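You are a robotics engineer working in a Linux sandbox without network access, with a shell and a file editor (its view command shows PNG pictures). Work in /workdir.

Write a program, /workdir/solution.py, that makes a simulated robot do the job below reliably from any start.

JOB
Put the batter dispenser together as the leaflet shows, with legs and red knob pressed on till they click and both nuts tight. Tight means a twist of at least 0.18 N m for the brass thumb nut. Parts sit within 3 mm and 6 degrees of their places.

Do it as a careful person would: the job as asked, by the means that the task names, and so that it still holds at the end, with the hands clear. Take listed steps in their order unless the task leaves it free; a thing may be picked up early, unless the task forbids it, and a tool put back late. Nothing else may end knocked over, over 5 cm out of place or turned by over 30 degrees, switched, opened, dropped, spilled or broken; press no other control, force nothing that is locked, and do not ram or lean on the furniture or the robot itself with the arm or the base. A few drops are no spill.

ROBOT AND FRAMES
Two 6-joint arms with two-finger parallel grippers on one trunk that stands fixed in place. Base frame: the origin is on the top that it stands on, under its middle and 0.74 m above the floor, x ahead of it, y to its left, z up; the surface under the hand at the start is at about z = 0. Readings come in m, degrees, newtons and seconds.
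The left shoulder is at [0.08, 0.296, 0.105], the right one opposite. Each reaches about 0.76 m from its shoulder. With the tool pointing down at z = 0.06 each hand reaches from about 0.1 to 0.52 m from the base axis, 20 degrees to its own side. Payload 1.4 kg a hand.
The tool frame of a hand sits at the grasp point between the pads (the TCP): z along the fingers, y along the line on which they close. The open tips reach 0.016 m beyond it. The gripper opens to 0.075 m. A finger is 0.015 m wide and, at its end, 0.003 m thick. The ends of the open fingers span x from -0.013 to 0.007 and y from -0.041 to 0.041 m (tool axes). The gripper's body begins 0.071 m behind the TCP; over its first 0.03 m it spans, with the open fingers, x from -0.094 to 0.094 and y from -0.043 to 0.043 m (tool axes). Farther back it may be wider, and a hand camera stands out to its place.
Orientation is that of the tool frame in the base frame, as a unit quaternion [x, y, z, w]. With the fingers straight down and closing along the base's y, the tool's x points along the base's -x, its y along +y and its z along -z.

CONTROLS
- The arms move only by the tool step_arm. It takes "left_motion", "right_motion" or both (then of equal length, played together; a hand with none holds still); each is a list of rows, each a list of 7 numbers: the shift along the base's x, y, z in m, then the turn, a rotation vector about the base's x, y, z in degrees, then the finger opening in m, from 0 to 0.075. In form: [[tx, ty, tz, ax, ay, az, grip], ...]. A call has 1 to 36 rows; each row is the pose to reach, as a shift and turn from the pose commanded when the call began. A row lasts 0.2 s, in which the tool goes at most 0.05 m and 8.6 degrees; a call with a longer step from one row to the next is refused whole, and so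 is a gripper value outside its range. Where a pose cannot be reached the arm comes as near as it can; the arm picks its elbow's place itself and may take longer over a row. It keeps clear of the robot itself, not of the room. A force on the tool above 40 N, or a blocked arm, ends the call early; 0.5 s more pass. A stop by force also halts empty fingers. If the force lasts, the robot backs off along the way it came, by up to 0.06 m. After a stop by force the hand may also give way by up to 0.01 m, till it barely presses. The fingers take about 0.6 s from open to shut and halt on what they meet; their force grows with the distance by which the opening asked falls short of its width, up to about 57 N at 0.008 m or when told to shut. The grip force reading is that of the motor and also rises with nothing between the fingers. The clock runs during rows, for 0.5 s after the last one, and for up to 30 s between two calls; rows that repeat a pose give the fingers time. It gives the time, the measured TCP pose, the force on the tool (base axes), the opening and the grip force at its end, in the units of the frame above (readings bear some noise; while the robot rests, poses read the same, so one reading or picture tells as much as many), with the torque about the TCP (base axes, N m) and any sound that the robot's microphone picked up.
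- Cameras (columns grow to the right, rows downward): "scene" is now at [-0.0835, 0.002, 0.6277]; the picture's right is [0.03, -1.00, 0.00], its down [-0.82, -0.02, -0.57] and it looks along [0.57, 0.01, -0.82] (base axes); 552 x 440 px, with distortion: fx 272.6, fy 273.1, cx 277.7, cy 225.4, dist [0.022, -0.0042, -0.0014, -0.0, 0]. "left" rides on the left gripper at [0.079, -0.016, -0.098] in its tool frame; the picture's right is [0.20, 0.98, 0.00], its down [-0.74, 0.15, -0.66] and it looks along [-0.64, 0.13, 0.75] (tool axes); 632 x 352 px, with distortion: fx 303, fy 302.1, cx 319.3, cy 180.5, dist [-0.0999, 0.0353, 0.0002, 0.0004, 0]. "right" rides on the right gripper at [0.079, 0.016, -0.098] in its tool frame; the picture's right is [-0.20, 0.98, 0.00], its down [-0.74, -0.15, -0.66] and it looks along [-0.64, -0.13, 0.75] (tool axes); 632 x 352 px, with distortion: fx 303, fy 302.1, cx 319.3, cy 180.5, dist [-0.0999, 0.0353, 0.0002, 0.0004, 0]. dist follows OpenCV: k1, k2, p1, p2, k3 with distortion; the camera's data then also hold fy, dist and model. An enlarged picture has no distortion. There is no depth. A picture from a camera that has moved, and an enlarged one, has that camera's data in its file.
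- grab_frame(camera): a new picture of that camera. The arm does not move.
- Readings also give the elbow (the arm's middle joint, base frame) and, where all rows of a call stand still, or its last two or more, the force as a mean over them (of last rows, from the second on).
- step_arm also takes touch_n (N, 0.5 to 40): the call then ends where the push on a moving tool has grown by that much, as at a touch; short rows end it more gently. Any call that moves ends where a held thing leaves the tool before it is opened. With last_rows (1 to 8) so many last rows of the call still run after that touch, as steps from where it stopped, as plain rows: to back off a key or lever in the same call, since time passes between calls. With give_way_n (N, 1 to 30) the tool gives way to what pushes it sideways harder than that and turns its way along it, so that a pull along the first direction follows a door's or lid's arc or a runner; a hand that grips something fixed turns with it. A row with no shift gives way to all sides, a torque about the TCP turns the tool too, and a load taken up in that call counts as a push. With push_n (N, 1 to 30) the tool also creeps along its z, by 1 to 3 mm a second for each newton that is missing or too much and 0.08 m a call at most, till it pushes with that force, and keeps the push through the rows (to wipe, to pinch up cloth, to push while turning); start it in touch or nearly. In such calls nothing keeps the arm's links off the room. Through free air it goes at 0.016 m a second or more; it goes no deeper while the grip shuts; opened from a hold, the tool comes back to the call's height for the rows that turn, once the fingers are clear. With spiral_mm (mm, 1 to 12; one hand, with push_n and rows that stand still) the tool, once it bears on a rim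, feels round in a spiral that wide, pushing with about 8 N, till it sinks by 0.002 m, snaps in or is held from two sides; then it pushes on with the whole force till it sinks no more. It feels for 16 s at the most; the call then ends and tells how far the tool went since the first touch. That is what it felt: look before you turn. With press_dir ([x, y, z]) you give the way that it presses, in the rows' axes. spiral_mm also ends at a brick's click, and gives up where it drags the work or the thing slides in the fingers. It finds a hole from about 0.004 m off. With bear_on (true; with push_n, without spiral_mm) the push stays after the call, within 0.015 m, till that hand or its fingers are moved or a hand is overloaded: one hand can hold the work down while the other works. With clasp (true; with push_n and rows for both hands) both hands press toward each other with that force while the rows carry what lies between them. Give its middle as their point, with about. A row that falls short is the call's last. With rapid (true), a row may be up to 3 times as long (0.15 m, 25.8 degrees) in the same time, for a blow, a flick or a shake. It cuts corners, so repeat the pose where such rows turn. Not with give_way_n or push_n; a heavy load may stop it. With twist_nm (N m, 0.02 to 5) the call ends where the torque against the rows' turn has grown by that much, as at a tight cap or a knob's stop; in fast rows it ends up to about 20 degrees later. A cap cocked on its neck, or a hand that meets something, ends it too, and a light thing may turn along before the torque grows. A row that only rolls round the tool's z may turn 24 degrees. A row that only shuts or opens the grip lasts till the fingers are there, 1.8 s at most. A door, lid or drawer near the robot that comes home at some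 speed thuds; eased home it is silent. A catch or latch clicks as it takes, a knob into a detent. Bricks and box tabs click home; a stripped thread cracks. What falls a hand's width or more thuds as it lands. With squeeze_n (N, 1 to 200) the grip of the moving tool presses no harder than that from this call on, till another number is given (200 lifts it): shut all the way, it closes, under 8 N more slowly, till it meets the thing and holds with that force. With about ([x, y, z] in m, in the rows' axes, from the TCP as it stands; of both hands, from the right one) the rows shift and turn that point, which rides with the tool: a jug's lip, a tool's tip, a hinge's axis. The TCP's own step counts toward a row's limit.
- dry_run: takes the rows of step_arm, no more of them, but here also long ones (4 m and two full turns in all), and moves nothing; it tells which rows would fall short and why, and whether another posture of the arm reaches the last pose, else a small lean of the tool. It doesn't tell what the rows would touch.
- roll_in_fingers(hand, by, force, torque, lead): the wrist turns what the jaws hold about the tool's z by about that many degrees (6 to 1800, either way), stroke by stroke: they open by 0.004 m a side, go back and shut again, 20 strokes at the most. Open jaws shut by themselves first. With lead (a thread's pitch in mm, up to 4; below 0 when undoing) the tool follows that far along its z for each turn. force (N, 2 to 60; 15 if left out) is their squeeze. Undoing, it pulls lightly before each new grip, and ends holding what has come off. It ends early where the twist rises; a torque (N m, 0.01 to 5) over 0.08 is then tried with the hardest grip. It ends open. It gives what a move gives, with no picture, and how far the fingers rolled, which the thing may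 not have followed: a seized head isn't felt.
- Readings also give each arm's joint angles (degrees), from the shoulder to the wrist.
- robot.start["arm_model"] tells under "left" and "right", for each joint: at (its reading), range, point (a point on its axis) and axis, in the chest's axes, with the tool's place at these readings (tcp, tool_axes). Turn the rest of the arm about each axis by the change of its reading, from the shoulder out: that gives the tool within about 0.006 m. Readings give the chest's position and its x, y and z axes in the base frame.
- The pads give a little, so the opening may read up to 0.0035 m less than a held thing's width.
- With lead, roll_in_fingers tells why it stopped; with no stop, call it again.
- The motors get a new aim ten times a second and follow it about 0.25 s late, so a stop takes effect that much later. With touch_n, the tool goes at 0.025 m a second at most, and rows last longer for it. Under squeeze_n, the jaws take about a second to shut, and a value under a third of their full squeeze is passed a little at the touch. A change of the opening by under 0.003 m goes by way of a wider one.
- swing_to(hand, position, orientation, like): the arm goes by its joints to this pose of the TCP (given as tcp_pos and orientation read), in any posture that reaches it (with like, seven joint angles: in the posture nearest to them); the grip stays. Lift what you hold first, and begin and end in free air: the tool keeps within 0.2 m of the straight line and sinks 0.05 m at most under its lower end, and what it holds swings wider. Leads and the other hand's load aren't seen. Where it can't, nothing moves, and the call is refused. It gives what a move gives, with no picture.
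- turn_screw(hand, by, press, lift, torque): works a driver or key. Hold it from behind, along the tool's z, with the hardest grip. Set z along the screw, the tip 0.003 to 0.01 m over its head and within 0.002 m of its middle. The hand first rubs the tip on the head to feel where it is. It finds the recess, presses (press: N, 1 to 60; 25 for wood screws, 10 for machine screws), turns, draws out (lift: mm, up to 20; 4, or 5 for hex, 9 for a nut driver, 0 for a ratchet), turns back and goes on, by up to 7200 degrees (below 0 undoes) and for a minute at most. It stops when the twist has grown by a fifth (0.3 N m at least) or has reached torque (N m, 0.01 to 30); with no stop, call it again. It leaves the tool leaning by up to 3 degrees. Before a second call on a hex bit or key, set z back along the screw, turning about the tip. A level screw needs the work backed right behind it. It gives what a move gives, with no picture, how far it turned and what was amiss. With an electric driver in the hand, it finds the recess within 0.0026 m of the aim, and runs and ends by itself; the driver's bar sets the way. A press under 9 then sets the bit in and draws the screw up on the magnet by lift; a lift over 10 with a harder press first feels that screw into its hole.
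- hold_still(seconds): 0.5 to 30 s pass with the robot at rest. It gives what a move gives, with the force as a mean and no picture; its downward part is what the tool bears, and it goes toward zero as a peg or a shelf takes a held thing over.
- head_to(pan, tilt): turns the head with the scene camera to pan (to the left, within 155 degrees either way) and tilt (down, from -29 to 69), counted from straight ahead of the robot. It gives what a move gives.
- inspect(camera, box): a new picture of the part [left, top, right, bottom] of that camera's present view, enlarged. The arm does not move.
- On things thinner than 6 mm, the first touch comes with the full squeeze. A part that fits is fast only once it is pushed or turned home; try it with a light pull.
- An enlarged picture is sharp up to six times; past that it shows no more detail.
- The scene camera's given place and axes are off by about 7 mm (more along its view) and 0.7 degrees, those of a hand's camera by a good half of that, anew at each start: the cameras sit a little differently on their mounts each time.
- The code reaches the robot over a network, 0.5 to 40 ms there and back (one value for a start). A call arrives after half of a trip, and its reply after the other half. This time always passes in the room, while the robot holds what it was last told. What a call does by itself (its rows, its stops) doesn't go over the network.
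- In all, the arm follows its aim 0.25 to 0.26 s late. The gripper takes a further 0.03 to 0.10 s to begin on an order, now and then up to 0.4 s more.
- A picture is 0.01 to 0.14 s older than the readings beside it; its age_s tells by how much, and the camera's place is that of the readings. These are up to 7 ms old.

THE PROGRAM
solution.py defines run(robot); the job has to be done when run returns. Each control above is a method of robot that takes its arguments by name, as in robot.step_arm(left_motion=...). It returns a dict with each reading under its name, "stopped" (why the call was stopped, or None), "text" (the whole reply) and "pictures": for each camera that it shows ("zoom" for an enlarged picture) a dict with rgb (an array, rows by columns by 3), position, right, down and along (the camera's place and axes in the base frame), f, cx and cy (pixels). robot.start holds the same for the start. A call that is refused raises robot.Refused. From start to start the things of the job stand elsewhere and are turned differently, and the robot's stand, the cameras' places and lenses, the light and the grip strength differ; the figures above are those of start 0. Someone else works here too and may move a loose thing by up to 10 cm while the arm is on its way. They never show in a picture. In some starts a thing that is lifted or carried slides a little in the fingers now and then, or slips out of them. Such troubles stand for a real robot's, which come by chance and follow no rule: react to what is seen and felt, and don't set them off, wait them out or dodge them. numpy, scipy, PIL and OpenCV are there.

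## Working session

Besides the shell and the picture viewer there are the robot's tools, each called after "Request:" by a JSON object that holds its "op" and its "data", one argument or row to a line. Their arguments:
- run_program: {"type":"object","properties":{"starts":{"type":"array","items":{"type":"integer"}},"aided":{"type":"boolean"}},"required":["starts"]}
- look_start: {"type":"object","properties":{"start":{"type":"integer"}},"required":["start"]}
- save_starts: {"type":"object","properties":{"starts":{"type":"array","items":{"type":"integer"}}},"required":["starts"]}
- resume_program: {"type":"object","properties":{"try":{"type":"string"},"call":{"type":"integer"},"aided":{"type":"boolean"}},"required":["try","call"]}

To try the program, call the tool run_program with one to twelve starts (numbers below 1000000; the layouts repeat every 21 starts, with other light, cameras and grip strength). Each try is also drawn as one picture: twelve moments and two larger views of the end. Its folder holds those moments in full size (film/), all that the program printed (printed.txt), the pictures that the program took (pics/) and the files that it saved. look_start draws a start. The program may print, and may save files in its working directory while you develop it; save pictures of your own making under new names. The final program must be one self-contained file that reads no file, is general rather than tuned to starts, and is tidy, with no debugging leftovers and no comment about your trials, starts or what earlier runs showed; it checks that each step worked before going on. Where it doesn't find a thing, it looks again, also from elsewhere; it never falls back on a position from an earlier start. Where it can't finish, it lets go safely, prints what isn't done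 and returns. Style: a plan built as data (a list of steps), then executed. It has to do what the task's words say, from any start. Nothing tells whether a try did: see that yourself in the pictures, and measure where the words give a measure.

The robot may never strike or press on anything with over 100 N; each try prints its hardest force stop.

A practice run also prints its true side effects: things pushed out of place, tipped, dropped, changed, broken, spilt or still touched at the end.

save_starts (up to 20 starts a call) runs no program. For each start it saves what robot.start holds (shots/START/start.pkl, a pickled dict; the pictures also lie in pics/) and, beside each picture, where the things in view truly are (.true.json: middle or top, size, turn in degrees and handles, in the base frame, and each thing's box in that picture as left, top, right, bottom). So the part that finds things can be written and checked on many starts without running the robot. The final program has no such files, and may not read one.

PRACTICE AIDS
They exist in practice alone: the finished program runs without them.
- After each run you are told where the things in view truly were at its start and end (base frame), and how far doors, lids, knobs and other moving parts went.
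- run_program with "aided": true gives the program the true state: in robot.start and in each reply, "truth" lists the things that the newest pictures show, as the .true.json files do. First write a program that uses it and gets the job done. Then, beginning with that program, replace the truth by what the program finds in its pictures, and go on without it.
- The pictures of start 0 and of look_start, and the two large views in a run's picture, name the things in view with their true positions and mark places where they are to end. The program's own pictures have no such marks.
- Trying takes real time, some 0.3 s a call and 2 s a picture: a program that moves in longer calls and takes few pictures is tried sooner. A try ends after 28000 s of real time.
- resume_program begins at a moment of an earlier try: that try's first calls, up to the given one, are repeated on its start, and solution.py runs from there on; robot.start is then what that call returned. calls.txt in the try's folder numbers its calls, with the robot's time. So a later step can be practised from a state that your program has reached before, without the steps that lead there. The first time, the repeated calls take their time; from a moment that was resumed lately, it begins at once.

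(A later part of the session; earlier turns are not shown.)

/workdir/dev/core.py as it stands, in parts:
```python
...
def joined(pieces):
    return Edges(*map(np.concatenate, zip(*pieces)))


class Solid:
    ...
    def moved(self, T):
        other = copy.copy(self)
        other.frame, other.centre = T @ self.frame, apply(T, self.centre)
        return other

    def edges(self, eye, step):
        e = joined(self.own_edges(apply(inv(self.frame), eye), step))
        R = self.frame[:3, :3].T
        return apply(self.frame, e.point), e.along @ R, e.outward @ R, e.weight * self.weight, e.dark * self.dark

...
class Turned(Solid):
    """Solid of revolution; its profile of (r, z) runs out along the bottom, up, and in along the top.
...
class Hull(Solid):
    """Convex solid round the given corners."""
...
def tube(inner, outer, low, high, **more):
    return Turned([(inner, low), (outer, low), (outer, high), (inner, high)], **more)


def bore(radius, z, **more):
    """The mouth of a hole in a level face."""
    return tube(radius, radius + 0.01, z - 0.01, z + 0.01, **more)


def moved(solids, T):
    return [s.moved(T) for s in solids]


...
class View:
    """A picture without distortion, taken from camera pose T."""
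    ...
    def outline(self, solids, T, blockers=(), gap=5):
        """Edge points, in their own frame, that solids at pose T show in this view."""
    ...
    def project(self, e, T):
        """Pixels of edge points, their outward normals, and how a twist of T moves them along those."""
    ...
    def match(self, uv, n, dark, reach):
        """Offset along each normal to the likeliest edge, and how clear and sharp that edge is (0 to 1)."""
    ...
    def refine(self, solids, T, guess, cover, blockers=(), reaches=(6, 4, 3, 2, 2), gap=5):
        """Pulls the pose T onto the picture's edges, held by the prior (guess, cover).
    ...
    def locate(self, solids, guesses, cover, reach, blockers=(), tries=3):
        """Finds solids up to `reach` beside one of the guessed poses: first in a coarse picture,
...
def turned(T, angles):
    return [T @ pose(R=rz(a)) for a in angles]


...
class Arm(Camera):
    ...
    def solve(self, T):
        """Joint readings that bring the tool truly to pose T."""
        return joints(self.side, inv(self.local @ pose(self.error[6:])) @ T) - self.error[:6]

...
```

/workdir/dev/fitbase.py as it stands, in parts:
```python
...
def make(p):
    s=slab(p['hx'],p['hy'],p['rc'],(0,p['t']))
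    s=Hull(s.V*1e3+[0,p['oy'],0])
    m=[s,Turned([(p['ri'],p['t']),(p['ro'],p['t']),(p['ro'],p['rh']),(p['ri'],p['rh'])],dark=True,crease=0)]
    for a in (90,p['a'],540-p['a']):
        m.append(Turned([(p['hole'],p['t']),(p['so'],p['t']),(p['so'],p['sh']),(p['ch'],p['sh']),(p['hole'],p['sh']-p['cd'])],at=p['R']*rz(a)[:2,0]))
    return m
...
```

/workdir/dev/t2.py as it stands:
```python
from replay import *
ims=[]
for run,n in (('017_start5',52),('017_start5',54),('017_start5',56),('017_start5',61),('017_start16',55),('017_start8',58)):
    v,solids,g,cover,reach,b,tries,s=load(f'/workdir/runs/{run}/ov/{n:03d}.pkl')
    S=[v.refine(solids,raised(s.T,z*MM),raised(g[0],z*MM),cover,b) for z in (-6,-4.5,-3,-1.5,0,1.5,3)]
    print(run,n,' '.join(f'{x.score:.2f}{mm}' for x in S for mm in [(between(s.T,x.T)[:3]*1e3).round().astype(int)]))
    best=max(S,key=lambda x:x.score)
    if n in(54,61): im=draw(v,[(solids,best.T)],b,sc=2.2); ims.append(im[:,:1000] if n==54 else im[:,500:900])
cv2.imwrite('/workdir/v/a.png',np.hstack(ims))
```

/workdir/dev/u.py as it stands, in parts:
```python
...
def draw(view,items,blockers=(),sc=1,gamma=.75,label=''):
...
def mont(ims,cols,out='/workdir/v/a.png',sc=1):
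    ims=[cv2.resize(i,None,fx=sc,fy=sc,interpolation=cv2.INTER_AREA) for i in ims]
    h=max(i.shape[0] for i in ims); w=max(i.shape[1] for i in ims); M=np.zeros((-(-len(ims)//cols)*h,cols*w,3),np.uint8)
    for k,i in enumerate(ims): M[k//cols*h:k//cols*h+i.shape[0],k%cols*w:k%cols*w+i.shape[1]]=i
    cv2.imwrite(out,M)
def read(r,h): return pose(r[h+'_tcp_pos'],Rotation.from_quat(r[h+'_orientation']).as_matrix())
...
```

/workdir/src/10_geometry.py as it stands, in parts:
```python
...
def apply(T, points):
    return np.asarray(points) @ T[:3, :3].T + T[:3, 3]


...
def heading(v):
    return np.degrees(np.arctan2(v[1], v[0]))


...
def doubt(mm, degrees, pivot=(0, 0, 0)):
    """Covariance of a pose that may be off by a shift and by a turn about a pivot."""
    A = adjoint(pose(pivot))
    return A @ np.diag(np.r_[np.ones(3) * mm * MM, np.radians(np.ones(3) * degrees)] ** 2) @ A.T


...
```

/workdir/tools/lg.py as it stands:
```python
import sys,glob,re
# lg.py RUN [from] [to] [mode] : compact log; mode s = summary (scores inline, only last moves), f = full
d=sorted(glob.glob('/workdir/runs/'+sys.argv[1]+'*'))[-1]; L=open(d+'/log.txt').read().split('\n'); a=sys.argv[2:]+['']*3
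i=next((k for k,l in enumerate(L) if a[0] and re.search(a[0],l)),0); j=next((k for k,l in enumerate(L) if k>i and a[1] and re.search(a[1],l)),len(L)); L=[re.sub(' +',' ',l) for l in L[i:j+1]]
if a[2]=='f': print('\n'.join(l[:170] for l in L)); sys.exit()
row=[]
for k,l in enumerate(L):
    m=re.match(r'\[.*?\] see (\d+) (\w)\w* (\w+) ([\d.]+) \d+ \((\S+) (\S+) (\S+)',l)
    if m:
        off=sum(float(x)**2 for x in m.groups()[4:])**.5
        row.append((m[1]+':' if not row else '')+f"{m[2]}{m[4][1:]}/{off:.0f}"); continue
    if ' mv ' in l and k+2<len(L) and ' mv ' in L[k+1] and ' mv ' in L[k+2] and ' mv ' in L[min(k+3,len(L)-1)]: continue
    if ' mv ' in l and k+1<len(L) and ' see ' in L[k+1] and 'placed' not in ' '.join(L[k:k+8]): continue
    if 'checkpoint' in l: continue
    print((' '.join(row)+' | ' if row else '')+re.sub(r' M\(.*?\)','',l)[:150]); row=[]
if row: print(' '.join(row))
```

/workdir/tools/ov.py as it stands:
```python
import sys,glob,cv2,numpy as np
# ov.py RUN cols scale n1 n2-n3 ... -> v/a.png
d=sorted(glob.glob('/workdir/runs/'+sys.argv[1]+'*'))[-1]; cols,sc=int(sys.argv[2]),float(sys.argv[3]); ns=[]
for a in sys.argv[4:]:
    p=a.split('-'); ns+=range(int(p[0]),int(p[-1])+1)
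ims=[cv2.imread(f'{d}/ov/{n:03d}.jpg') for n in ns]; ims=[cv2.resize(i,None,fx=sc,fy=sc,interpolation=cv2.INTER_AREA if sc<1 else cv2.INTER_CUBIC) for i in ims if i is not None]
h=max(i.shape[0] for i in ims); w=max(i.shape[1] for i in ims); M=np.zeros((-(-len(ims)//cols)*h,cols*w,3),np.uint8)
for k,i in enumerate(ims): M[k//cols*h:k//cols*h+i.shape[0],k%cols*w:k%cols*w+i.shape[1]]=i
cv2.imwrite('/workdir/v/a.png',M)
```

```bash
cd /workdir && python3 tools/lg.py 027_start16 '' 'SETBACK' f | cut -c1-170; grep -c . runs/027_start16/log.txt
```

```text
[331 516s] STEP 10 set nut 1 on its stud
[332 516s] HOLD nut 1.12 right 28 [30, 50] (290 -423 0)
[335 523s] see 203 right 1solids 0.51 126 (-10.0 -3.0 -5.2 -0.0 -0.0 0.0)
[337 526s] see 204 right 1solids 0.46 155 (1.3 2.4 0.6 -0.1 0.1 0.0)
[340 530s] see 205 right 1solids 0.47 178 (0.7 0.6 0.7 -0.2 0.1 0.0)
[343 532s] see 206 right 1solids 0.53 187 (0.9 0.4 0.0 -0.3 0.3 -0.0)
[350 541s] picked F(-0.4 0.2 -1.3) M(0.04 -0.03 0.00) a-r(3.3 -1.4 4.0) w24.7 off (0.2 0.0 0.2 0.0 0.1 -0.0)
[352 547s] see 207 right 12solids 0.47 1158 (3.3 -0.5 1.2 -0.5 0.4 -0.8)
[353 547s] see 208 scene 12solids 0.44 912 (0.2 1.6 -0.4 0.1 0.0 -0.0)
[353 547s] see 209 right nut 0.57 96 (1.2 0.8 -1.4 -0.9 0.4 -0.0)
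[353 547s] see 210 scene nut 0.28 37 (-0.7 -1.2 0.8 -0.3 0.2 0.0)
[353 547s] measured True (-5.0 0.5 23.0 -0.4 0.3 0.7) slid (0.2 -0.5 1.1 0.1 1.2 -0.0) local (-2.9 -0.2 -1.7 0.5 -0.4 0.8)
[354 551s] mv 3 (-0.4 -0.4 14.9 -0.7 0.6 0.1) F(0.9 1.2 1.7) M(-0.04 0.05 -0.03) a-r(0.3 -0.6 2.8) w24.7
[355 552s] mv 3 (0.0 0.2 13.7 -0.3 0.2 0.2) F(0.0 0.8 1.0) M(-0.01 0.02 -0.02) a-r(0.2 -0.9 3.1) w24.7
[356 552s] see 211 right 12solids 0.49 1112 (0.6 -1.3 0.4 -0.1 -0.2 -0.2)
[357 552s] see 212 scene 12solids 0.42 921 (-0.0 1.6 -0.1 0.1 0.0 -0.0)
[357 552s] see 213 right nut 0.62 92 (0.4 0.3 -0.2 0.0 -0.1 -0.0)
[357 552s] see 214 scene nut 0.16 34 (-0.5 -0.8 0.4 -0.2 0.1 -0.0)
[357 552s] measured True (-0.3 2.3 13.5 -0.2 0.1 0.3) slid (-0.2 -0.1 0.2 0.0 -0.0 -0.0) local (-3.1 1.1 -2.2 0.6 -0.2 1.0)
[358 556s] mv 3 (-0.1 -0.5 9.2 0.0 0.0 -0.0) F(1.4 2.3 1.6) M(0.02 0.02 -0.01) a-r(0.5 -1.1 3.5) w24.7
[359 557s] mv 3 (-0.4 -0.8 8.6 0.0 0.0 -0.0) F(0.3 0.4 -0.3) M(-0.02 0.03 0.01) a-r(0.9 -0.3 2.9) w24.7
[360 558s] mv 3 (-0.4 -0.8 8.7 0.0 0.0 -0.0) F(-0.1 1.0 -0.4) M(0.01 0.01 0.03) a-r(1.2 0.5 2.8) w24.7
[361 560s] mv 3 (-0.1 -0.3 8.7 0.2 -0.0 0.0) F(-0.3 0.0 -1.9) M(-0.05 0.02 0.01) a-r(1.4 0.9 2.7) w24.7
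[362 561s] mv 6 (2.0 1.7 1.0 0.8 -0.5 -0.1) F(1.3 1.1 4.2) M(-0.05 0.08 0.01) a-r(-0.5 -0.9 -2.2) w24.7
[363 562s] mv 3 (2.1 1.6 0.9 0.8 -0.5 -0.2) F(-0.4 0.0 0.9) M(-0.04 0.04 0.02) a-r(-0.2 0.1 -0.9) w24.7
[364 564s] reply step_arm None {'heard': 'thud'}
[366 566s] see 215 right 12solids 0.49 1086 (-1.0 0.6 -0.1 -0.0 0.0 0.2)
[367 566s] see 216 scene 12solids 0.40 902 (-1.1 1.4 1.1 0.1 -0.0 0.0)
[367 566s] see 217 right nut 0.15 110 (-0.6 0.6 -0.1 0.2 0.3 -0.0)
[367 566s] see 218 scene nut 0.06 71 (0.1 -0.3 0.1 -0.0 -0.0 0.0)
[367 566s] placed False (0.0 0.0 0.0 0.0 0.0 0.0)
[367 566s] checkpoint s10 367
[367 566s] STEP 11 tighten nut 1
[367 566s] SWING right 114.0 68
[369 574s] see 219 right 1solids 0.44 81 (-0.1 -0.8 -9.2 0.0 0.0 0.0)
[371 576s] see 220 right 1solids 0.23 145 (-3.0 -0.7 0.1 0.0 -0.0 -0.0)
[371 576s] MISS nut
[371 576s] SETBACK the nut is not where it was
57
```

```bash
cd /workdir && python3 tools/ov.py 027_start16 3 0.8 207 209 210 211 213 214 215 216 217
```

```text
(no output)
```

View /workdir/v/a.png

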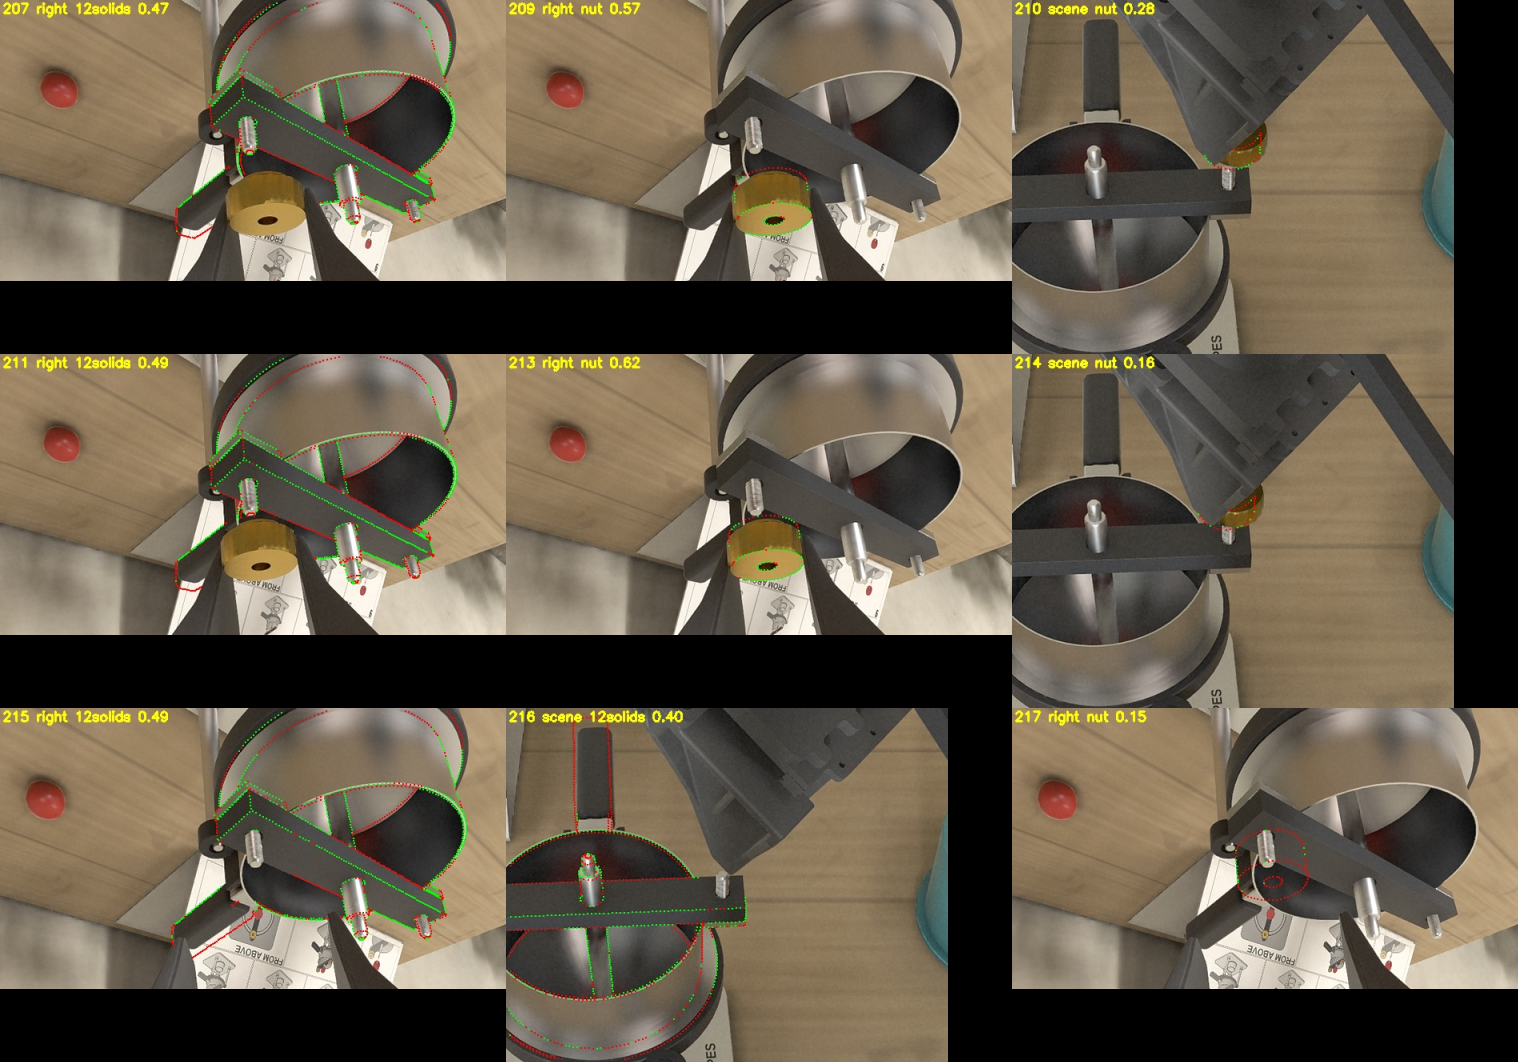

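```bash
cd /workdir && cat dev/replay.py && cat > /tmp/t.py <<'EOF'
import sys; sys.path.insert(0,'/workdir/dev')
from u import *
def load(f):
    png,T,f_,c,solids,guesses,cover,reach,blockers,tries,s=pickle.load(open(f,'rb'))
    return View({'rgb':cv2.imdecode(png,1),'f':f_,'cx':c[0],'cy':c[1]},T),solids,guesses,cover,reach,blockers,tries,s
ims=[]
for n in (211,212):
    v,solids,g,cover,reach,bl,tries,s=load(f'runs/027_start16/ov/{n}.pkl')
    ims.append(draw(v,[(solids,s.T)],bl,sc=2)[:, 300:] if n==211 else draw(v,[(solids,s.T)],bl,sc=2)[:704,:800])
mont(ims,2)
EOF
python3 /tmp/t.py
```

```text
from u import *
# replay.py RUNGLOB [n...] : refit saved locate calls, report changes
def load(f):
    png,T,fo,c,solids,guesses,cover,reach,blockers,tries,s=pickle.load(open(f,'rb'))
    return View(dict(rgb=cv2.imdecode(png,1),f=fo,cx=c[0],cy=c[1]),T),solids,guesses,cover,reach,blockers,tries,s
if __name__=='__main__':
  for d in sorted(glob.glob('/workdir/runs/'+sys.argv[1]+'*')):
    out=[]
    for f in sorted(glob.glob(d+'/ov/*.pkl')):
        n=int(f[-7:-4])
        if sys.argv[2:] and str(n) not in sys.argv[2:]: continue
        v,solids,g,cover,reach,b,tries,s=load(f); r=v.locate(solids,g,cover,reach,b,tries)
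        c=pose(np.mean([x.centre for x in solids],0)); dd=between(s.T@c,r.T@c)
        out.append(f"{n}:{s.score:.2f}>{r.score:.2f}({norm(dd[:3])*1e3:.1f})") if norm(dd[:3])>.0007 or abs(s.score-r.score)>.03 else 0
    print(d[-12:],' '.join(out))
```

View /workdir/v/a.png

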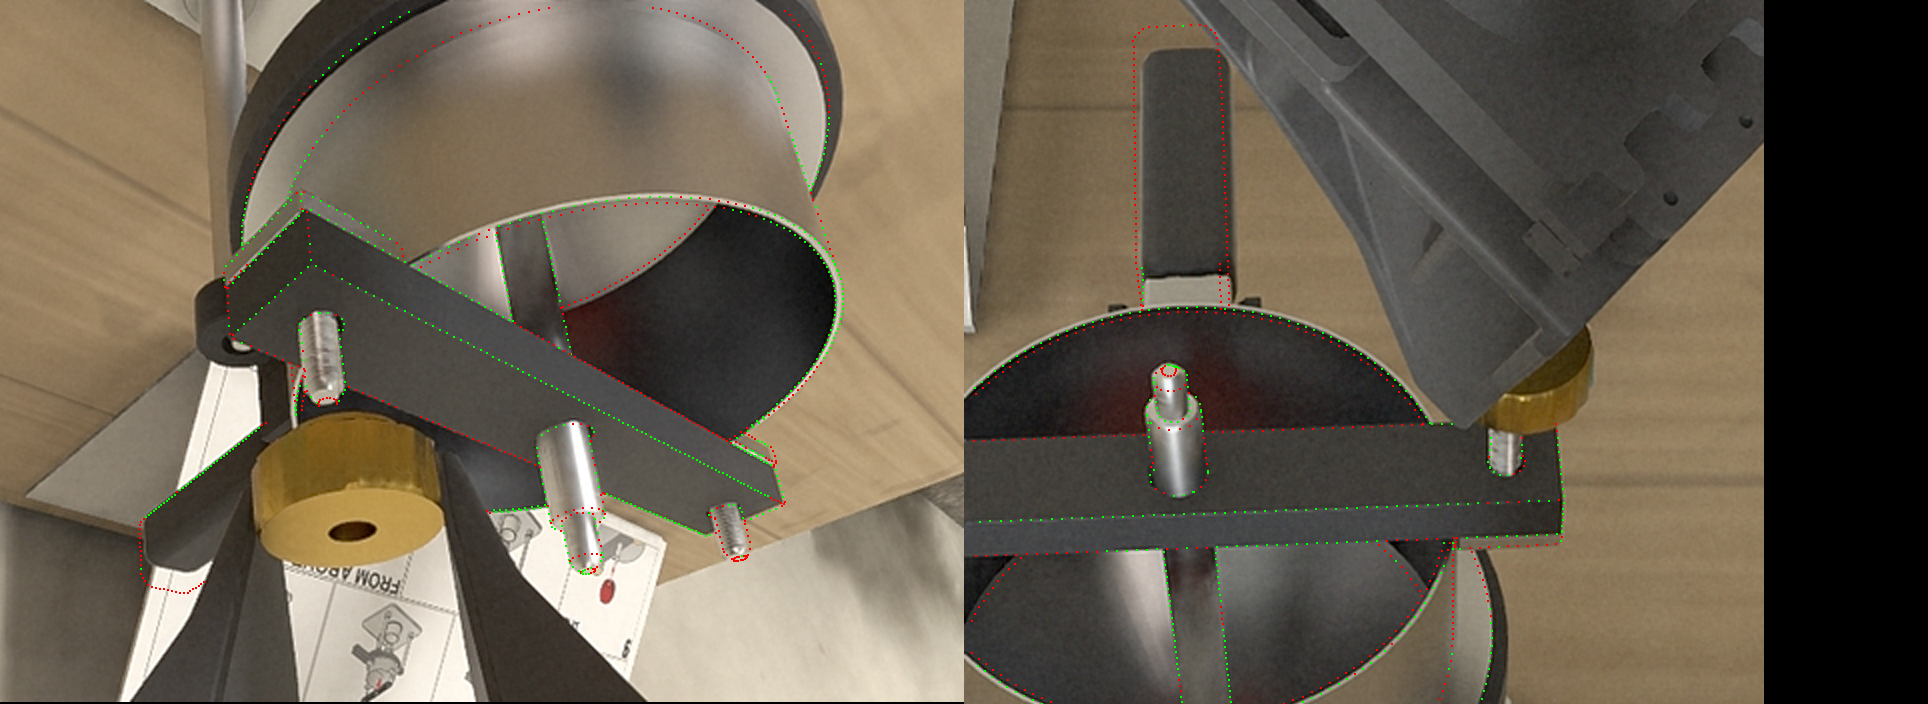

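```bash
cd /workdir && cat dev/fitfinger.py | head -60; for r in 020_start16 020_start5 021_start16 023_start16 027_start16; do echo $r; grep " see " runs/$r/log.txt | awk '{print $5,$6}' | sort | uniq -c | awk '{printf "%s %s %s; ", $1,$2,$3}'; echo; done
```

```text
from u import *
from scipy.optimize import least_squares
def camof(s):
    R=np.array([[.2027*s,-.7377,-.644],[.9792,.1526*s,.133*s],[0.0012*s,-.6577,.7532]]); u,_,vt=np.linalg.svd(R); return pose([.079,-.0163*s,-.098],u@vt)
cams=[];obs=[]
for d in sorted(glob.glob('/workdir/runs/008*'))+['/workdir/runs/006_start16']:
    L=[l for l in pickle.load(open(d+'/log.pkl','rb')) if l['tag'].startswith('fing')]
    for h in ('left','right'):
        ls=[l for l in L if l['cam']==h]
        if not ls: continue
        C=inv(read(ls[0]['read'],h))@camera_pose(ls[0]['pic']); cams.append((h,C))
        for l in ls: obs.append((len(cams)-1,View(l['pic'],C),l['read'][h+'_gripper_width']))
print(len(cams),len(obs))
# A B C D E F G
V0=np.array([[6.5,0,14],[-6,0,14],[-42,0,-35],[8,0,-35],[6.5,3,15],[8,6,-15],[8,14,-35]],float)
free=np.ones((7,3),bool); free[:4,1]=False; free[[2,3,6],2]=False
def verts(p): V=V0.copy(); V[free]+=p; return V
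def world(V,s,o): return np.c_[V[:,0],s*(V[:,1]+o*500),V[:,2]]*1e-3
def cam(k,m): return cams[k][1]@twist(m[k]*np.r_[[1e-3]*3,[np.pi/180]*3])
p=np.zeros(free.sum()); m=np.zeros((len(cams),6))
# coarse: slide
for k in range(len(cams)):
    _,v,o=[x for x in obs if x[0]==k][0]
    s=v.locate(finger(1,o)+finger(-1,o),pose(),doubt(3,.5,cams[k][1][:3,3]),.008)
    m[k]=untwist(inv(cams[k][1])@inv(s.T)@cams[k][1])/np.r_[[1e-3]*3,[np.pi/180]*3]
for reach in (14,10,7,5,4,3,2,2):
    M=[];V=verts(p)
    for k,v,o in obs:
        C=cam(k,m)
        for s in (1,-1):
            W=world(V,s,o); inner=(C[1,3]-W[0,1])*s<0
            E=[(4,5,1),(5,6,1),(0,4,0)]+([(0,1,0),(1,2,0)] if inner else [(0,3,0)])
            uv=v.pixel(apply(inv(C),W)); mid=uv[[0,3,5,6]].mean(0)
            for i,j,_ in E:
                n=int(norm(uv[i]-uv[j])/4)+1; t=(np.arange(n)+.5)/n
                P=v.pixel(apply(inv(C),W[i]+t[:,None]*(W[j]-W[i])))
                d=unit(uv[j]-uv[i]); nn=np.array([d[1],-d[0]]); nn*=np.sign(nn@(P.mean(0)-mid))
                ok=(P>reach+3).all(1)&(P<v.size-reach-3).all(1)
                if not ok.any(): continue
                P,t=P[ok],t[ok]; off,q=v.match(P,np.tile(nn,(len(P),1)),np.ones(len(P)),reach)
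                M.append((k,v,o,s,i,j,t,P+off[:,None]*nn,nn,q))
    def res(x):
        V=verts(x[:len(p)]); mm=x[len(p):].reshape(-1,6); Cs=[inv(cam(k,mm)) for k in range(len(cams))]; r=[]
        for k,v,o,s,i,j,t,Q,nn,q in M:
            W=world(V,s,o); e=(v.pixel(apply(Cs[k],W[i]+t[:,None]*(W[j]-W[i])))-Q)@nn
            r.append(q*e/np.sqrt(1+(e/(reach/3))**2)/3)
        return np.r_[np.concatenate(r),x[:len(p)]/5,(mm/[2,2,2,.3,.3,.3]).ravel()]
    x=least_squares(res,np.r_[p,m.ravel()],max_nfev=4).x; p=x[:len(p)]; m=x[len(p):].reshape(-1,6)
    print(reach,np.median(abs(res(x)))*3)
print(verts(p)); print(m); print(m.mean(0),m.std(0))
for k,(h,C) in enumerate(cams):
    N=camof(1 if h=='left' else -1); sc=np.r_[[1e-3]*3,[np.pi/180]*3]
    print(h,untwist(inv(N)@C)/sc,untwist(inv(N)@cam(k,m))/sc)
020_start16
4 left 1solids; 7 left 7solids; 7 left base; 3 left cup; 4 left grp2; 4 left grp3; 6 left grp4; 7 left grp5; 9 left grp6; 3 left grp9; 9 left leg; 3 left plunger; 3 left ring; 6 right 7solids; 4 right 8solids; 7 right base; 3 right cup; 3 right funnel; 2 right grp4; 3 right grp5; 9 right grp6; 3 right grp9; 9 right leg; 3 right plunger; 3 right ring; 1 scene 2solids; 6 scene 7solids; 1 scene bar; 1 scene base; 5 scene cup; 4 scene funnel; 1 scene grp2; 3 scene grp5; 9 scene grp6; 3 scene grp9; 1 scene knob; 1 scene leaflet; 9 scene leg; 2 scene nut; 3 scene plunger; 4 scene ring; 
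020_start5
4 left 1solids; 12 left 7solids; 4 left 8solids; 7 left base; 3 left cup; 2 left funnel; 4 left grp2; 4 left grp3; 6 left grp4; 7 left grp5; 9 left grp6; 3 left grp9; 9 left leg; 4 left plunger; 3 left ring; 8 right 7solids; 7 right base; 3 right cup; 3 right funnel; 2 right grp4; 3 right grp5; 9 right grp6; 9 right leg; 5 right plunger; 1 scene 2solids; 8 scene 7solids; 1 scene bar; 1 scene base; 4 scene cup; 4 scene funnel; 1 scene grp2; 3 scene grp5; 9 scene grp6; 3 scene grp9; 1 scene knob; 1 scene leaflet; 9 scene leg; 2 scene nut; 1 scene plunger; 4 scene ring; 
021_start16
5 right 8solids; 5 right bar; 4 right grp4; 5 scene 8solids; 5 scene bar; 
023_start16
4 right 12solids; 4 right 1solids; 4 right nut; 4 scene 12solids; 4 scene nut; 
027_start16
3 right 12solids; 12 right 1solids; 3 right nut; 3 scene 12solids; 3 scene grp29; 3 scene nut; 
```

```bash
cd /workdir && cat > dev/fitshape.py <<'EOF'
from replay import *
from scipy.spatial import cKDTree
def fit(make,p0,data,reaches=(8,5,3,2),sd=1.5):
    """data: list of [view,T,blockers]"""
    names=list(p0); p=np.array([p0[k] for k in names],float); start=p.copy(); M=lambda p:make(**dict(zip(names,p)))
    for reach in reaches:
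        H=np.eye(len(p))/sd**2; g=-(p-start)/sd**2; m=M(p); ms=[M(p+.3*e) for e in np.eye(len(p))]; sc=[]
        for rec in data:
            v,T,bl=rec; cover=doubt(3,1.5); s=v.refine(m,T,T,cover,bl,(3,2)); T=rec[1]=s.T; sc.append(s.score)
            e=v.outline(m,T,bl,4)
            if len(e.point)<20: continue
            uv,n,J=v.project(e,T); d,c=v.match(uv,n,e.dark,reach); D=np.zeros((len(d),len(p)))
            eye=apply(inv(T),v.T[:3,3]); step=max(min(norm(eye-s.centre) for s in m)/v.f*2,.3e-3)
            def offs(mm):
                ek=joined([s.edges(eye,step) for s in mm if s.weight]); ek=Edges(*(a[ek.weight>0] for a in ek))
                i=cKDTree(np.c_[ek.point*1e3,ek.outward*4]).query(np.c_[e.point*1e3,e.outward*4])[1]
                uk,nk,_=v.project(Edges(*(a[i] for a in ek)),T); return ((uk-uv)*nk).sum(1)
            o=offs(m)
            for k,mk in enumerate(ms): D[:,k]=np.clip((offs(mk)-o)/.3,-1.5*v.f*1e-3/norm(eye-e.point,axis=1),1.5*v.f*1e-3/norm(eye-e.point,axis=1))
            w=c*np.minimum(e.weight,1)/(1+(d/(reach/2))**2)**2/6; A=np.c_[J,np.ones(len(d))]; P=block_diag(np.linalg.inv(cover),[[1/.3**2]])
            K=np.linalg.solve((A.T*w)@A+P,(A.T*w)@np.c_[D,d]); R=np.c_[D,d]-A@K
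            H+=(D.T*w)@R[:,:-1]; g+=(D.T*w)@R[:,-1]
        p=p+np.linalg.solve(H,g); print(reach,f'{np.mean(sc):.3f}',flush=True)
    print(' '.join(f'{k}={a:.2f}({b:.2f})' for k,a,b in zip(names,p,np.diag(np.linalg.inv(H))**.5))); return M(p)
def gather(runs,pick,least=.38):
    out=[]
    for r in runs:
        for f in sorted(glob.glob(f'/workdir/runs/{r}*/ov/*.pkl')):
            v,solids,g,cover,reach,bl,tries,s=load(f); x=pick(solids)
            if x is not None and s.score>least: out.append([v,s.T@x[0],list(bl)+moved(x[1],s.T)])
    return out
def isT(s,n): return isinstance(s,Turned) and len(s.p)==n
EOF
cat > /tmp/t.py <<'EOF'
import sys; sys.path.insert(0,'/workdir/dev')
from fitshape import *
def funnel(ro,ri,fr,fz,cz,hx0,hx1,hw,hz0,hz1,hc,sr,st,sc,ew,ez,eo,nw,nz):
    return [Turned([(7, 3), (10.5, 3), (10.5, 18), (ro, 60), (ro, 74), (fr, 74), (fr, fz), (ro, fz), (ro, 115), (ri, 115), (ri, cz), (7, 18.5)], crease=0.4),
               box((51, hx0), (-nw, nw), (82, nz), weight=0.5),
               Hull([(x, s * y, z) for x in (hx0, hx1) for s in (1, -1) for y, z in ((hw-hc, hz0), (hw, hz0+hc), (hw, hz1-hc), (hw-hc, hz1))], dark=True, crease=0)]\
    + [box((-ew, ew), (np.sign(y) * 51, np.sign(y) * eo), (ez, 115)) for _, y in STUDS]\
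    + [Turned([(0, 115), (sr, 115), (sr, st-sc), (sr-sc, st), (0, st)], at=s, weight=1.5) for s in STUDS]
def pk(S):
    for i,s in enumerate(S):
        if isT(s,12) and len(S)>=i+7: return s.frame,S[:i]+S[i+7:]
D=gather(['020_start16','020_start5','021','023','027'],pk); print(len(D))
m=fit(funnel,dict(ro=51.2,ri=49.4,fr=59,fz=75.4,cz=60.5,hx0=80,hx1=141,hw=9.2,hz0=78.6,hz1=102.4,hc=2.8,sr=2.9,st=137,sc=.9,ew=9.9,ez=110.8,eo=71,nw=8,nz=98),D[::1])
mont([draw(v,[(m,T)],b) for v,T,b in D[::9][:6]],3)
EOF
time python3 /tmp/t.py
```

```text
68
8 0.486
5 0.597
3 0.624
2 0.638
ro=51.09(0.03) ri=51.02(0.01) fr=58.93(0.05) fz=75.71(0.08) cz=61.19(0.18) hx0=81.32(0.25) hx1=143.67(0.33) hw=9.27(0.06) hz0=78.49(0.21) hz1=98.37(0.27) hc=3.46(0.25) sr=2.71(0.04) st=137.00(0.12) sc=0.83(0.14) ew=9.79(0.06) ez=110.48(0.08) eo=71.04(0.06) nw=8.96(0.14) nz=94.94(0.25)
real	1m2.950s
user	1m0.761s
sys	0m1.016s
```

```bash
cd /workdir && sed -i 's/^m=fit.*/m=fit(funnel,dict(ro=52.5,ri=51,fr=59,fz=75.7,cz=61,hx0=81.3,hx1=143,hw=9.2,hz0=78.6,hz1=98,hc=3.4,sr=2.8,st=137,sc=.9,ew=9.9,ez=110.5,eo=71,nw=9,nz=95),D,(3,3,2))/; s/^mont.*/mont([draw(v,[(m,T)],b,1.3) for v,T,b in D[3::11][:6]],3)/' /tmp/t.py && python3 /tmp/t.py
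```

```text
68
3 0.570
3 0.598
2 0.600
ro=51.99(0.04) ri=51.02(0.04) fr=59.18(0.05) fz=75.99(0.08) cz=61.14(0.18) hx0=81.47(0.19) hx1=144.79(0.30) hw=9.28(0.06) hz0=79.08(0.18) hz1=96.78(0.16) hc=2.45(0.20) sr=2.81(0.04) st=137.06(0.12) sc=0.92(0.14) ew=9.79(0.06) ez=110.40(0.08) eo=71.06(0.07) nw=9.10(0.14) nz=94.15(0.21)
```

View /workdir/v/a.png

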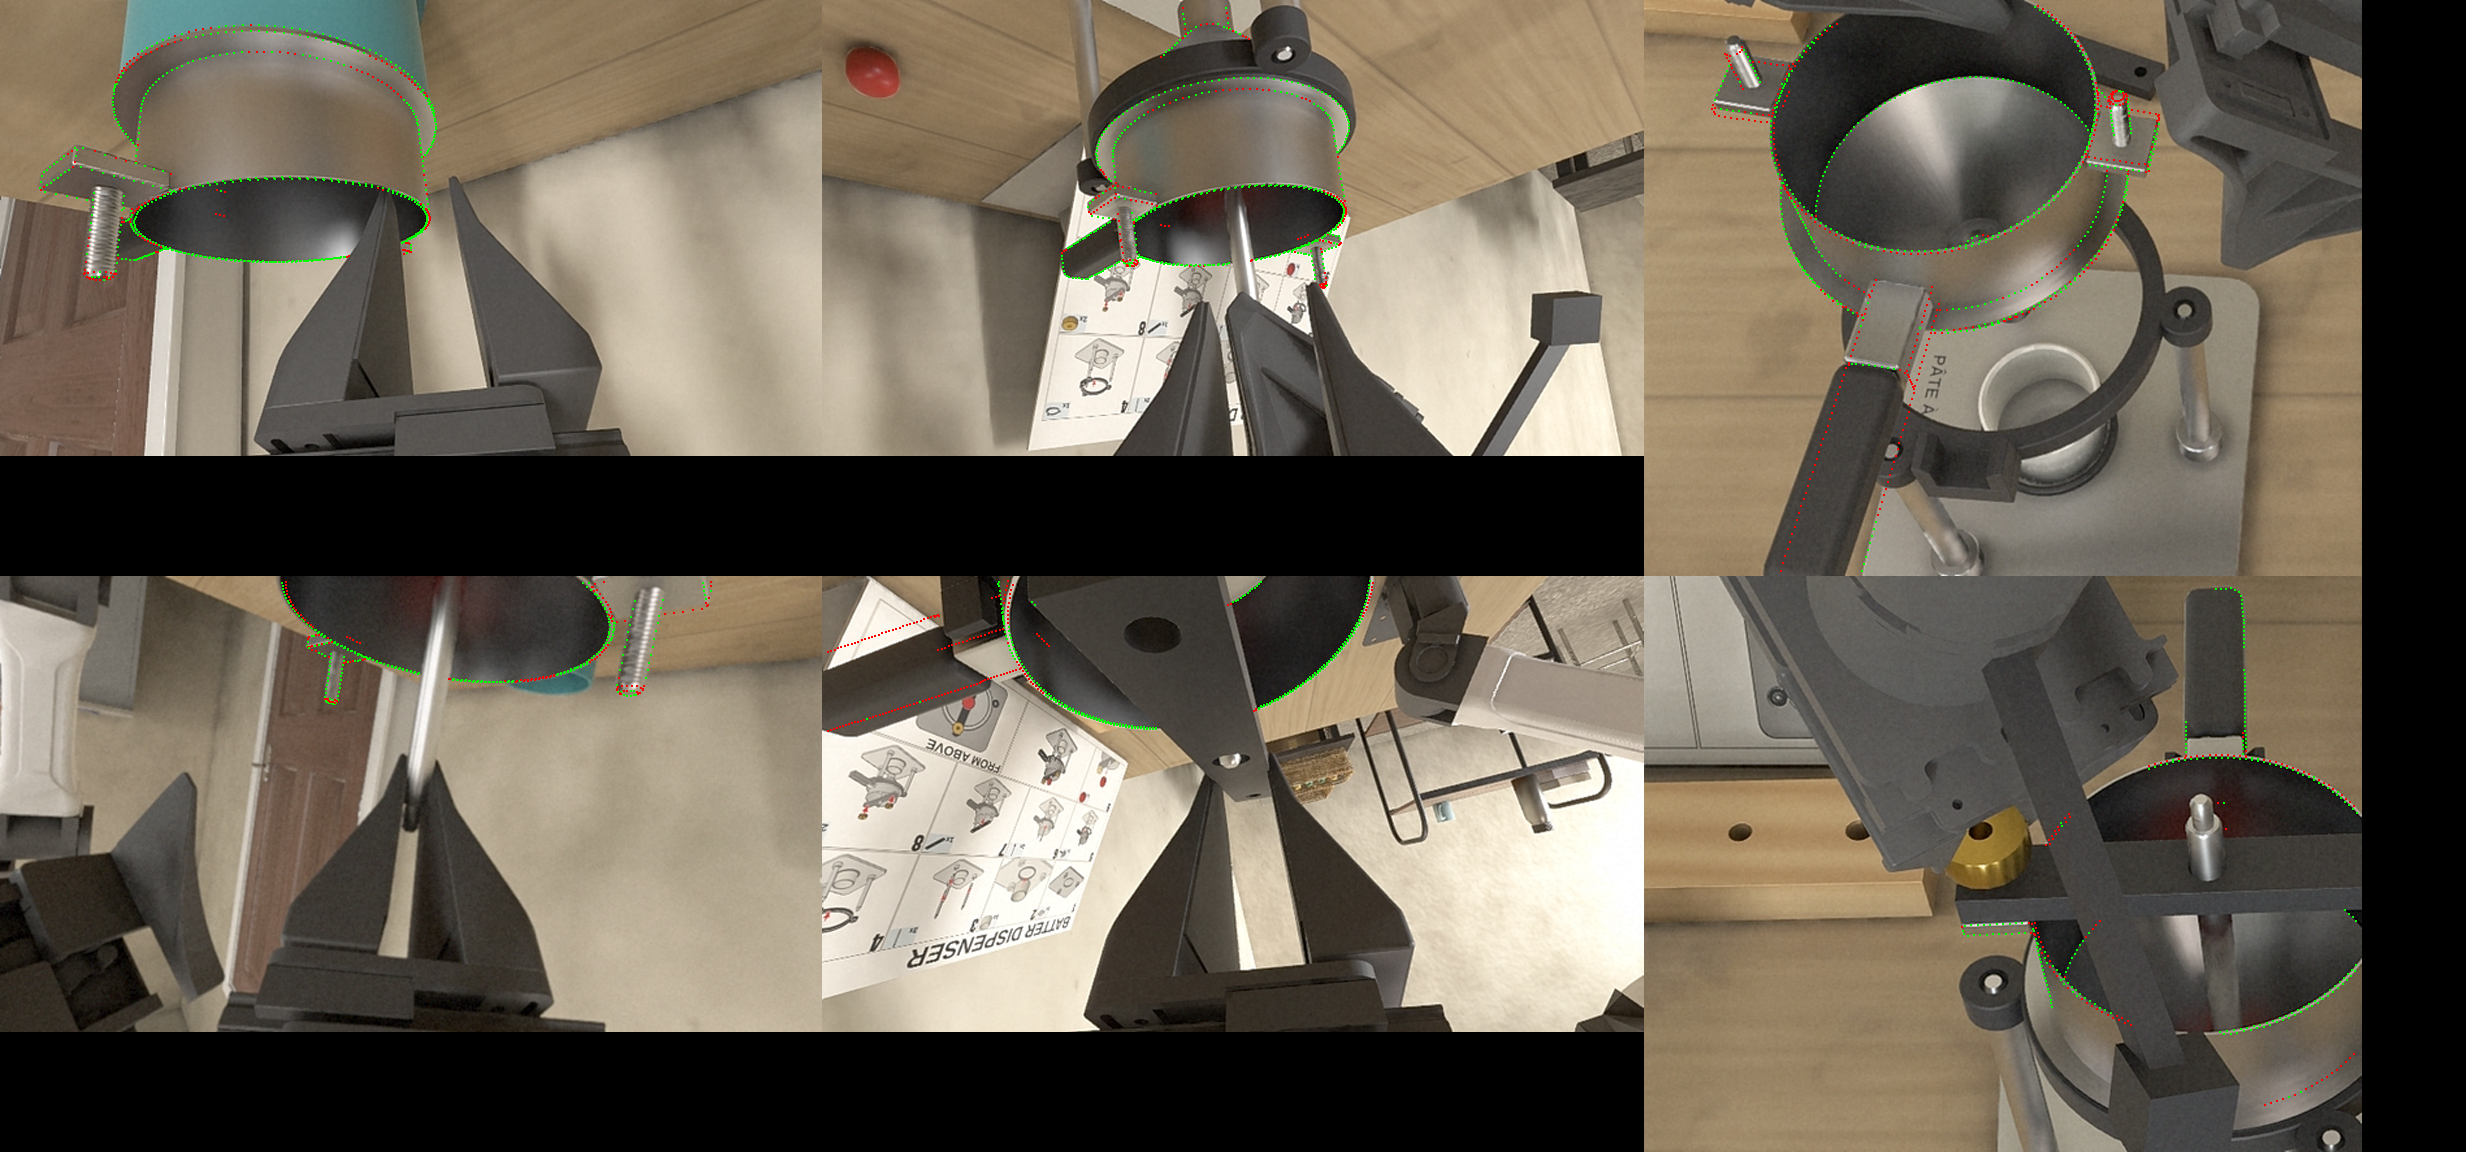

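```bash
cd /workdir && python3 - <<'EOF'
s=open('/tmp/t.py').read(); s=s[:s.index('m=fit')]
s+='''p=dict(ro=52,ri=51,fr=59.2,fz=76,cz=61,hx0=81.5,hx1=145,hw=9.2,hz0=79,hz1=96,hc=2.4,sr=2.85,st=137,sc=.9,ew=9.9,ez=110.5,eo=71,nw=9,nz=94.5)
m=funnel(**p); ch=[]
for r in D:
    s=r[0].locate(m,turned(r[1],(0,-3,3,-6,6)),doubt(3,1.5),.004,r[2],5); ch.append(round(heading((inv(r[1])@s.T)[:3,0]),1)); r[1]=s.T
print(ch)
m=fit(funnel,p,D,(4,3,2))
'''
open('/tmp/t.py','w').write(s)
open('/tmp/t2.py','w').write('''import sys; sys.path.insert(0,'/workdir/dev')
from fitshape import *
R=['020','021','023','025','027']
def single(test): return lambda S:(S[0].frame,[]) if len(S)==1 and test(S[0]) else None
D=gather(R,single(lambda s:isT(s,4) and abs(s.p[1,0]-.0128)<1e-5)); print('nut',len(D))
m=fit(lambda R,h,r:[tube(r,R,.2,h)],dict(R=12.8,h=13,r=3.4),D,(5,3,2))
ims=[draw(v,[(m,T)],b) for v,T,b in D[::len(D)//3][:3]]
D=gather(R,lambda S:(S[0].frame,[]) if len(S)==4 and isinstance(S[0],Hull) and isT(S[1],4) and S[0].dark else None); print('bar',len(D))
m=fit(lambda L,w,h,c,r:[box((-L,L),(-w,w),(.1,h),dark=True),bore(c,h)]+[bore(r,h,at=(y,0)) for _,y in STUDS],dict(L=71,w=9.9,h=9.9,c=5.4,r=3.4),D,(5,3,2))
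ims+=[draw(v,[(m,T)],b) for v,T,b in D[::len(D)//3][:3]]
D=gather(R,lambda S:(S[0].frame,S[1:]) if isinstance(S[0],Hull) and abs(S[0].radius-norm([.1,.028,.011]))<1e-5 else None); print('block',len(D))
m=fit(lambda L,w,h:[box((-L,L),(-w,w),(0,h))],dict(L=100,w=28,h=22),D,(8,5,3,2))
ims+=[draw(v,[(m,T)],b) for v,T,b in D[::len(D)//3][:3]]
mont(ims,3,sc=.8)
''')
EOF
python3 /tmp/t.py > /tmp/o1 & python3 /tmp/t2.py; wait; cat /tmp/o1
```

```text
nut 48
5 0.530
3 0.545
2 0.550
R=12.78(0.04) h=12.72(0.06) r=3.21(0.05)
bar 15
5 0.685
3 0.708
2 0.717
L=70.90(0.11) w=9.77(0.04) h=10.13(0.12) c=5.41(0.08) r=3.48(0.04)
block 34
8 0.601
5 0.606
3 0.608
2 0.608
L=99.83(0.26) w=28.07(0.14) h=21.58(0.17)
68
[np.float64(-0.0), np.float64(0.0), np.float64(0.3), np.float64(0.5), np.float64(0.2), np.float64(-0.3), np.float64(-0.5), np.float64(0.5), np.float64(-0.1), np.float64(-0.1), np.float64(0.6), np.float64(0.2), np.float64(1.5), np.float64(0.1), np.float64(0.2), np.float64(0.3), np.float64(-0.1), np.float64(0.1), np.float64(-0.3), np.float64(0.1), np.float64(0.0), np.float64(0.1), np.float64(0.1), np.float64(-0.0), np.float64(0.0), np.float64(-2.2), np.float64(-0.2), np.float64(-0.3), np.float64(0.3), np.float64(-0.1), np.float64(-0.0), np.float64(0.7), np.float64(0.3), np.float64(0.5), np.float64(0.2), np.float64(0.6), np.float64(-0.7), np.float64(0.4), np.float64(0.5), np.float64(0.4), np.float64(0.4), np.float64(0.6), np.float64(0.1), np.float64(0.9), np.float64(0.1), np.float64(1.3), np.float64(0.1), np.float64(2.1), np.float64(0.1), np.float64(-0.1), np.float64(-0.8), np.float64(-0.5), np.float64(-0.9), np.float64(-0.2), np.float64(-0.9), np.float64(-3.1), np.float64(-0.0), np.float64(0.1), np.float64(-1.0), np.float64(-0.1), np.float64(-0.6), np.float64(-0.1), np.float64(-0.6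), np.float64(0.0), np.float64(-0.7), np.float64(6.5), np.float64(5.9), np.float64(2.0)]
4 0.626
3 0.638
2 0.647
ro=51.57(0.04) ri=51.17(0.04) fr=59.18(0.05) fz=75.98(0.07) cz=61.18(0.18) hx0=81.60(0.17) hx1=145.55(0.25) hw=9.37(0.06) hz0=79.22(0.20) hz1=96.30(0.15) hc=2.07(0.20) sr=2.82(0.04) st=137.02(0.11) sc=0.93(0.14) ew=9.74(0.06) ez=110.22(0.07) eo=71.04(0.06) nw=9.15(0.12) nz=93.61(0.15)
```

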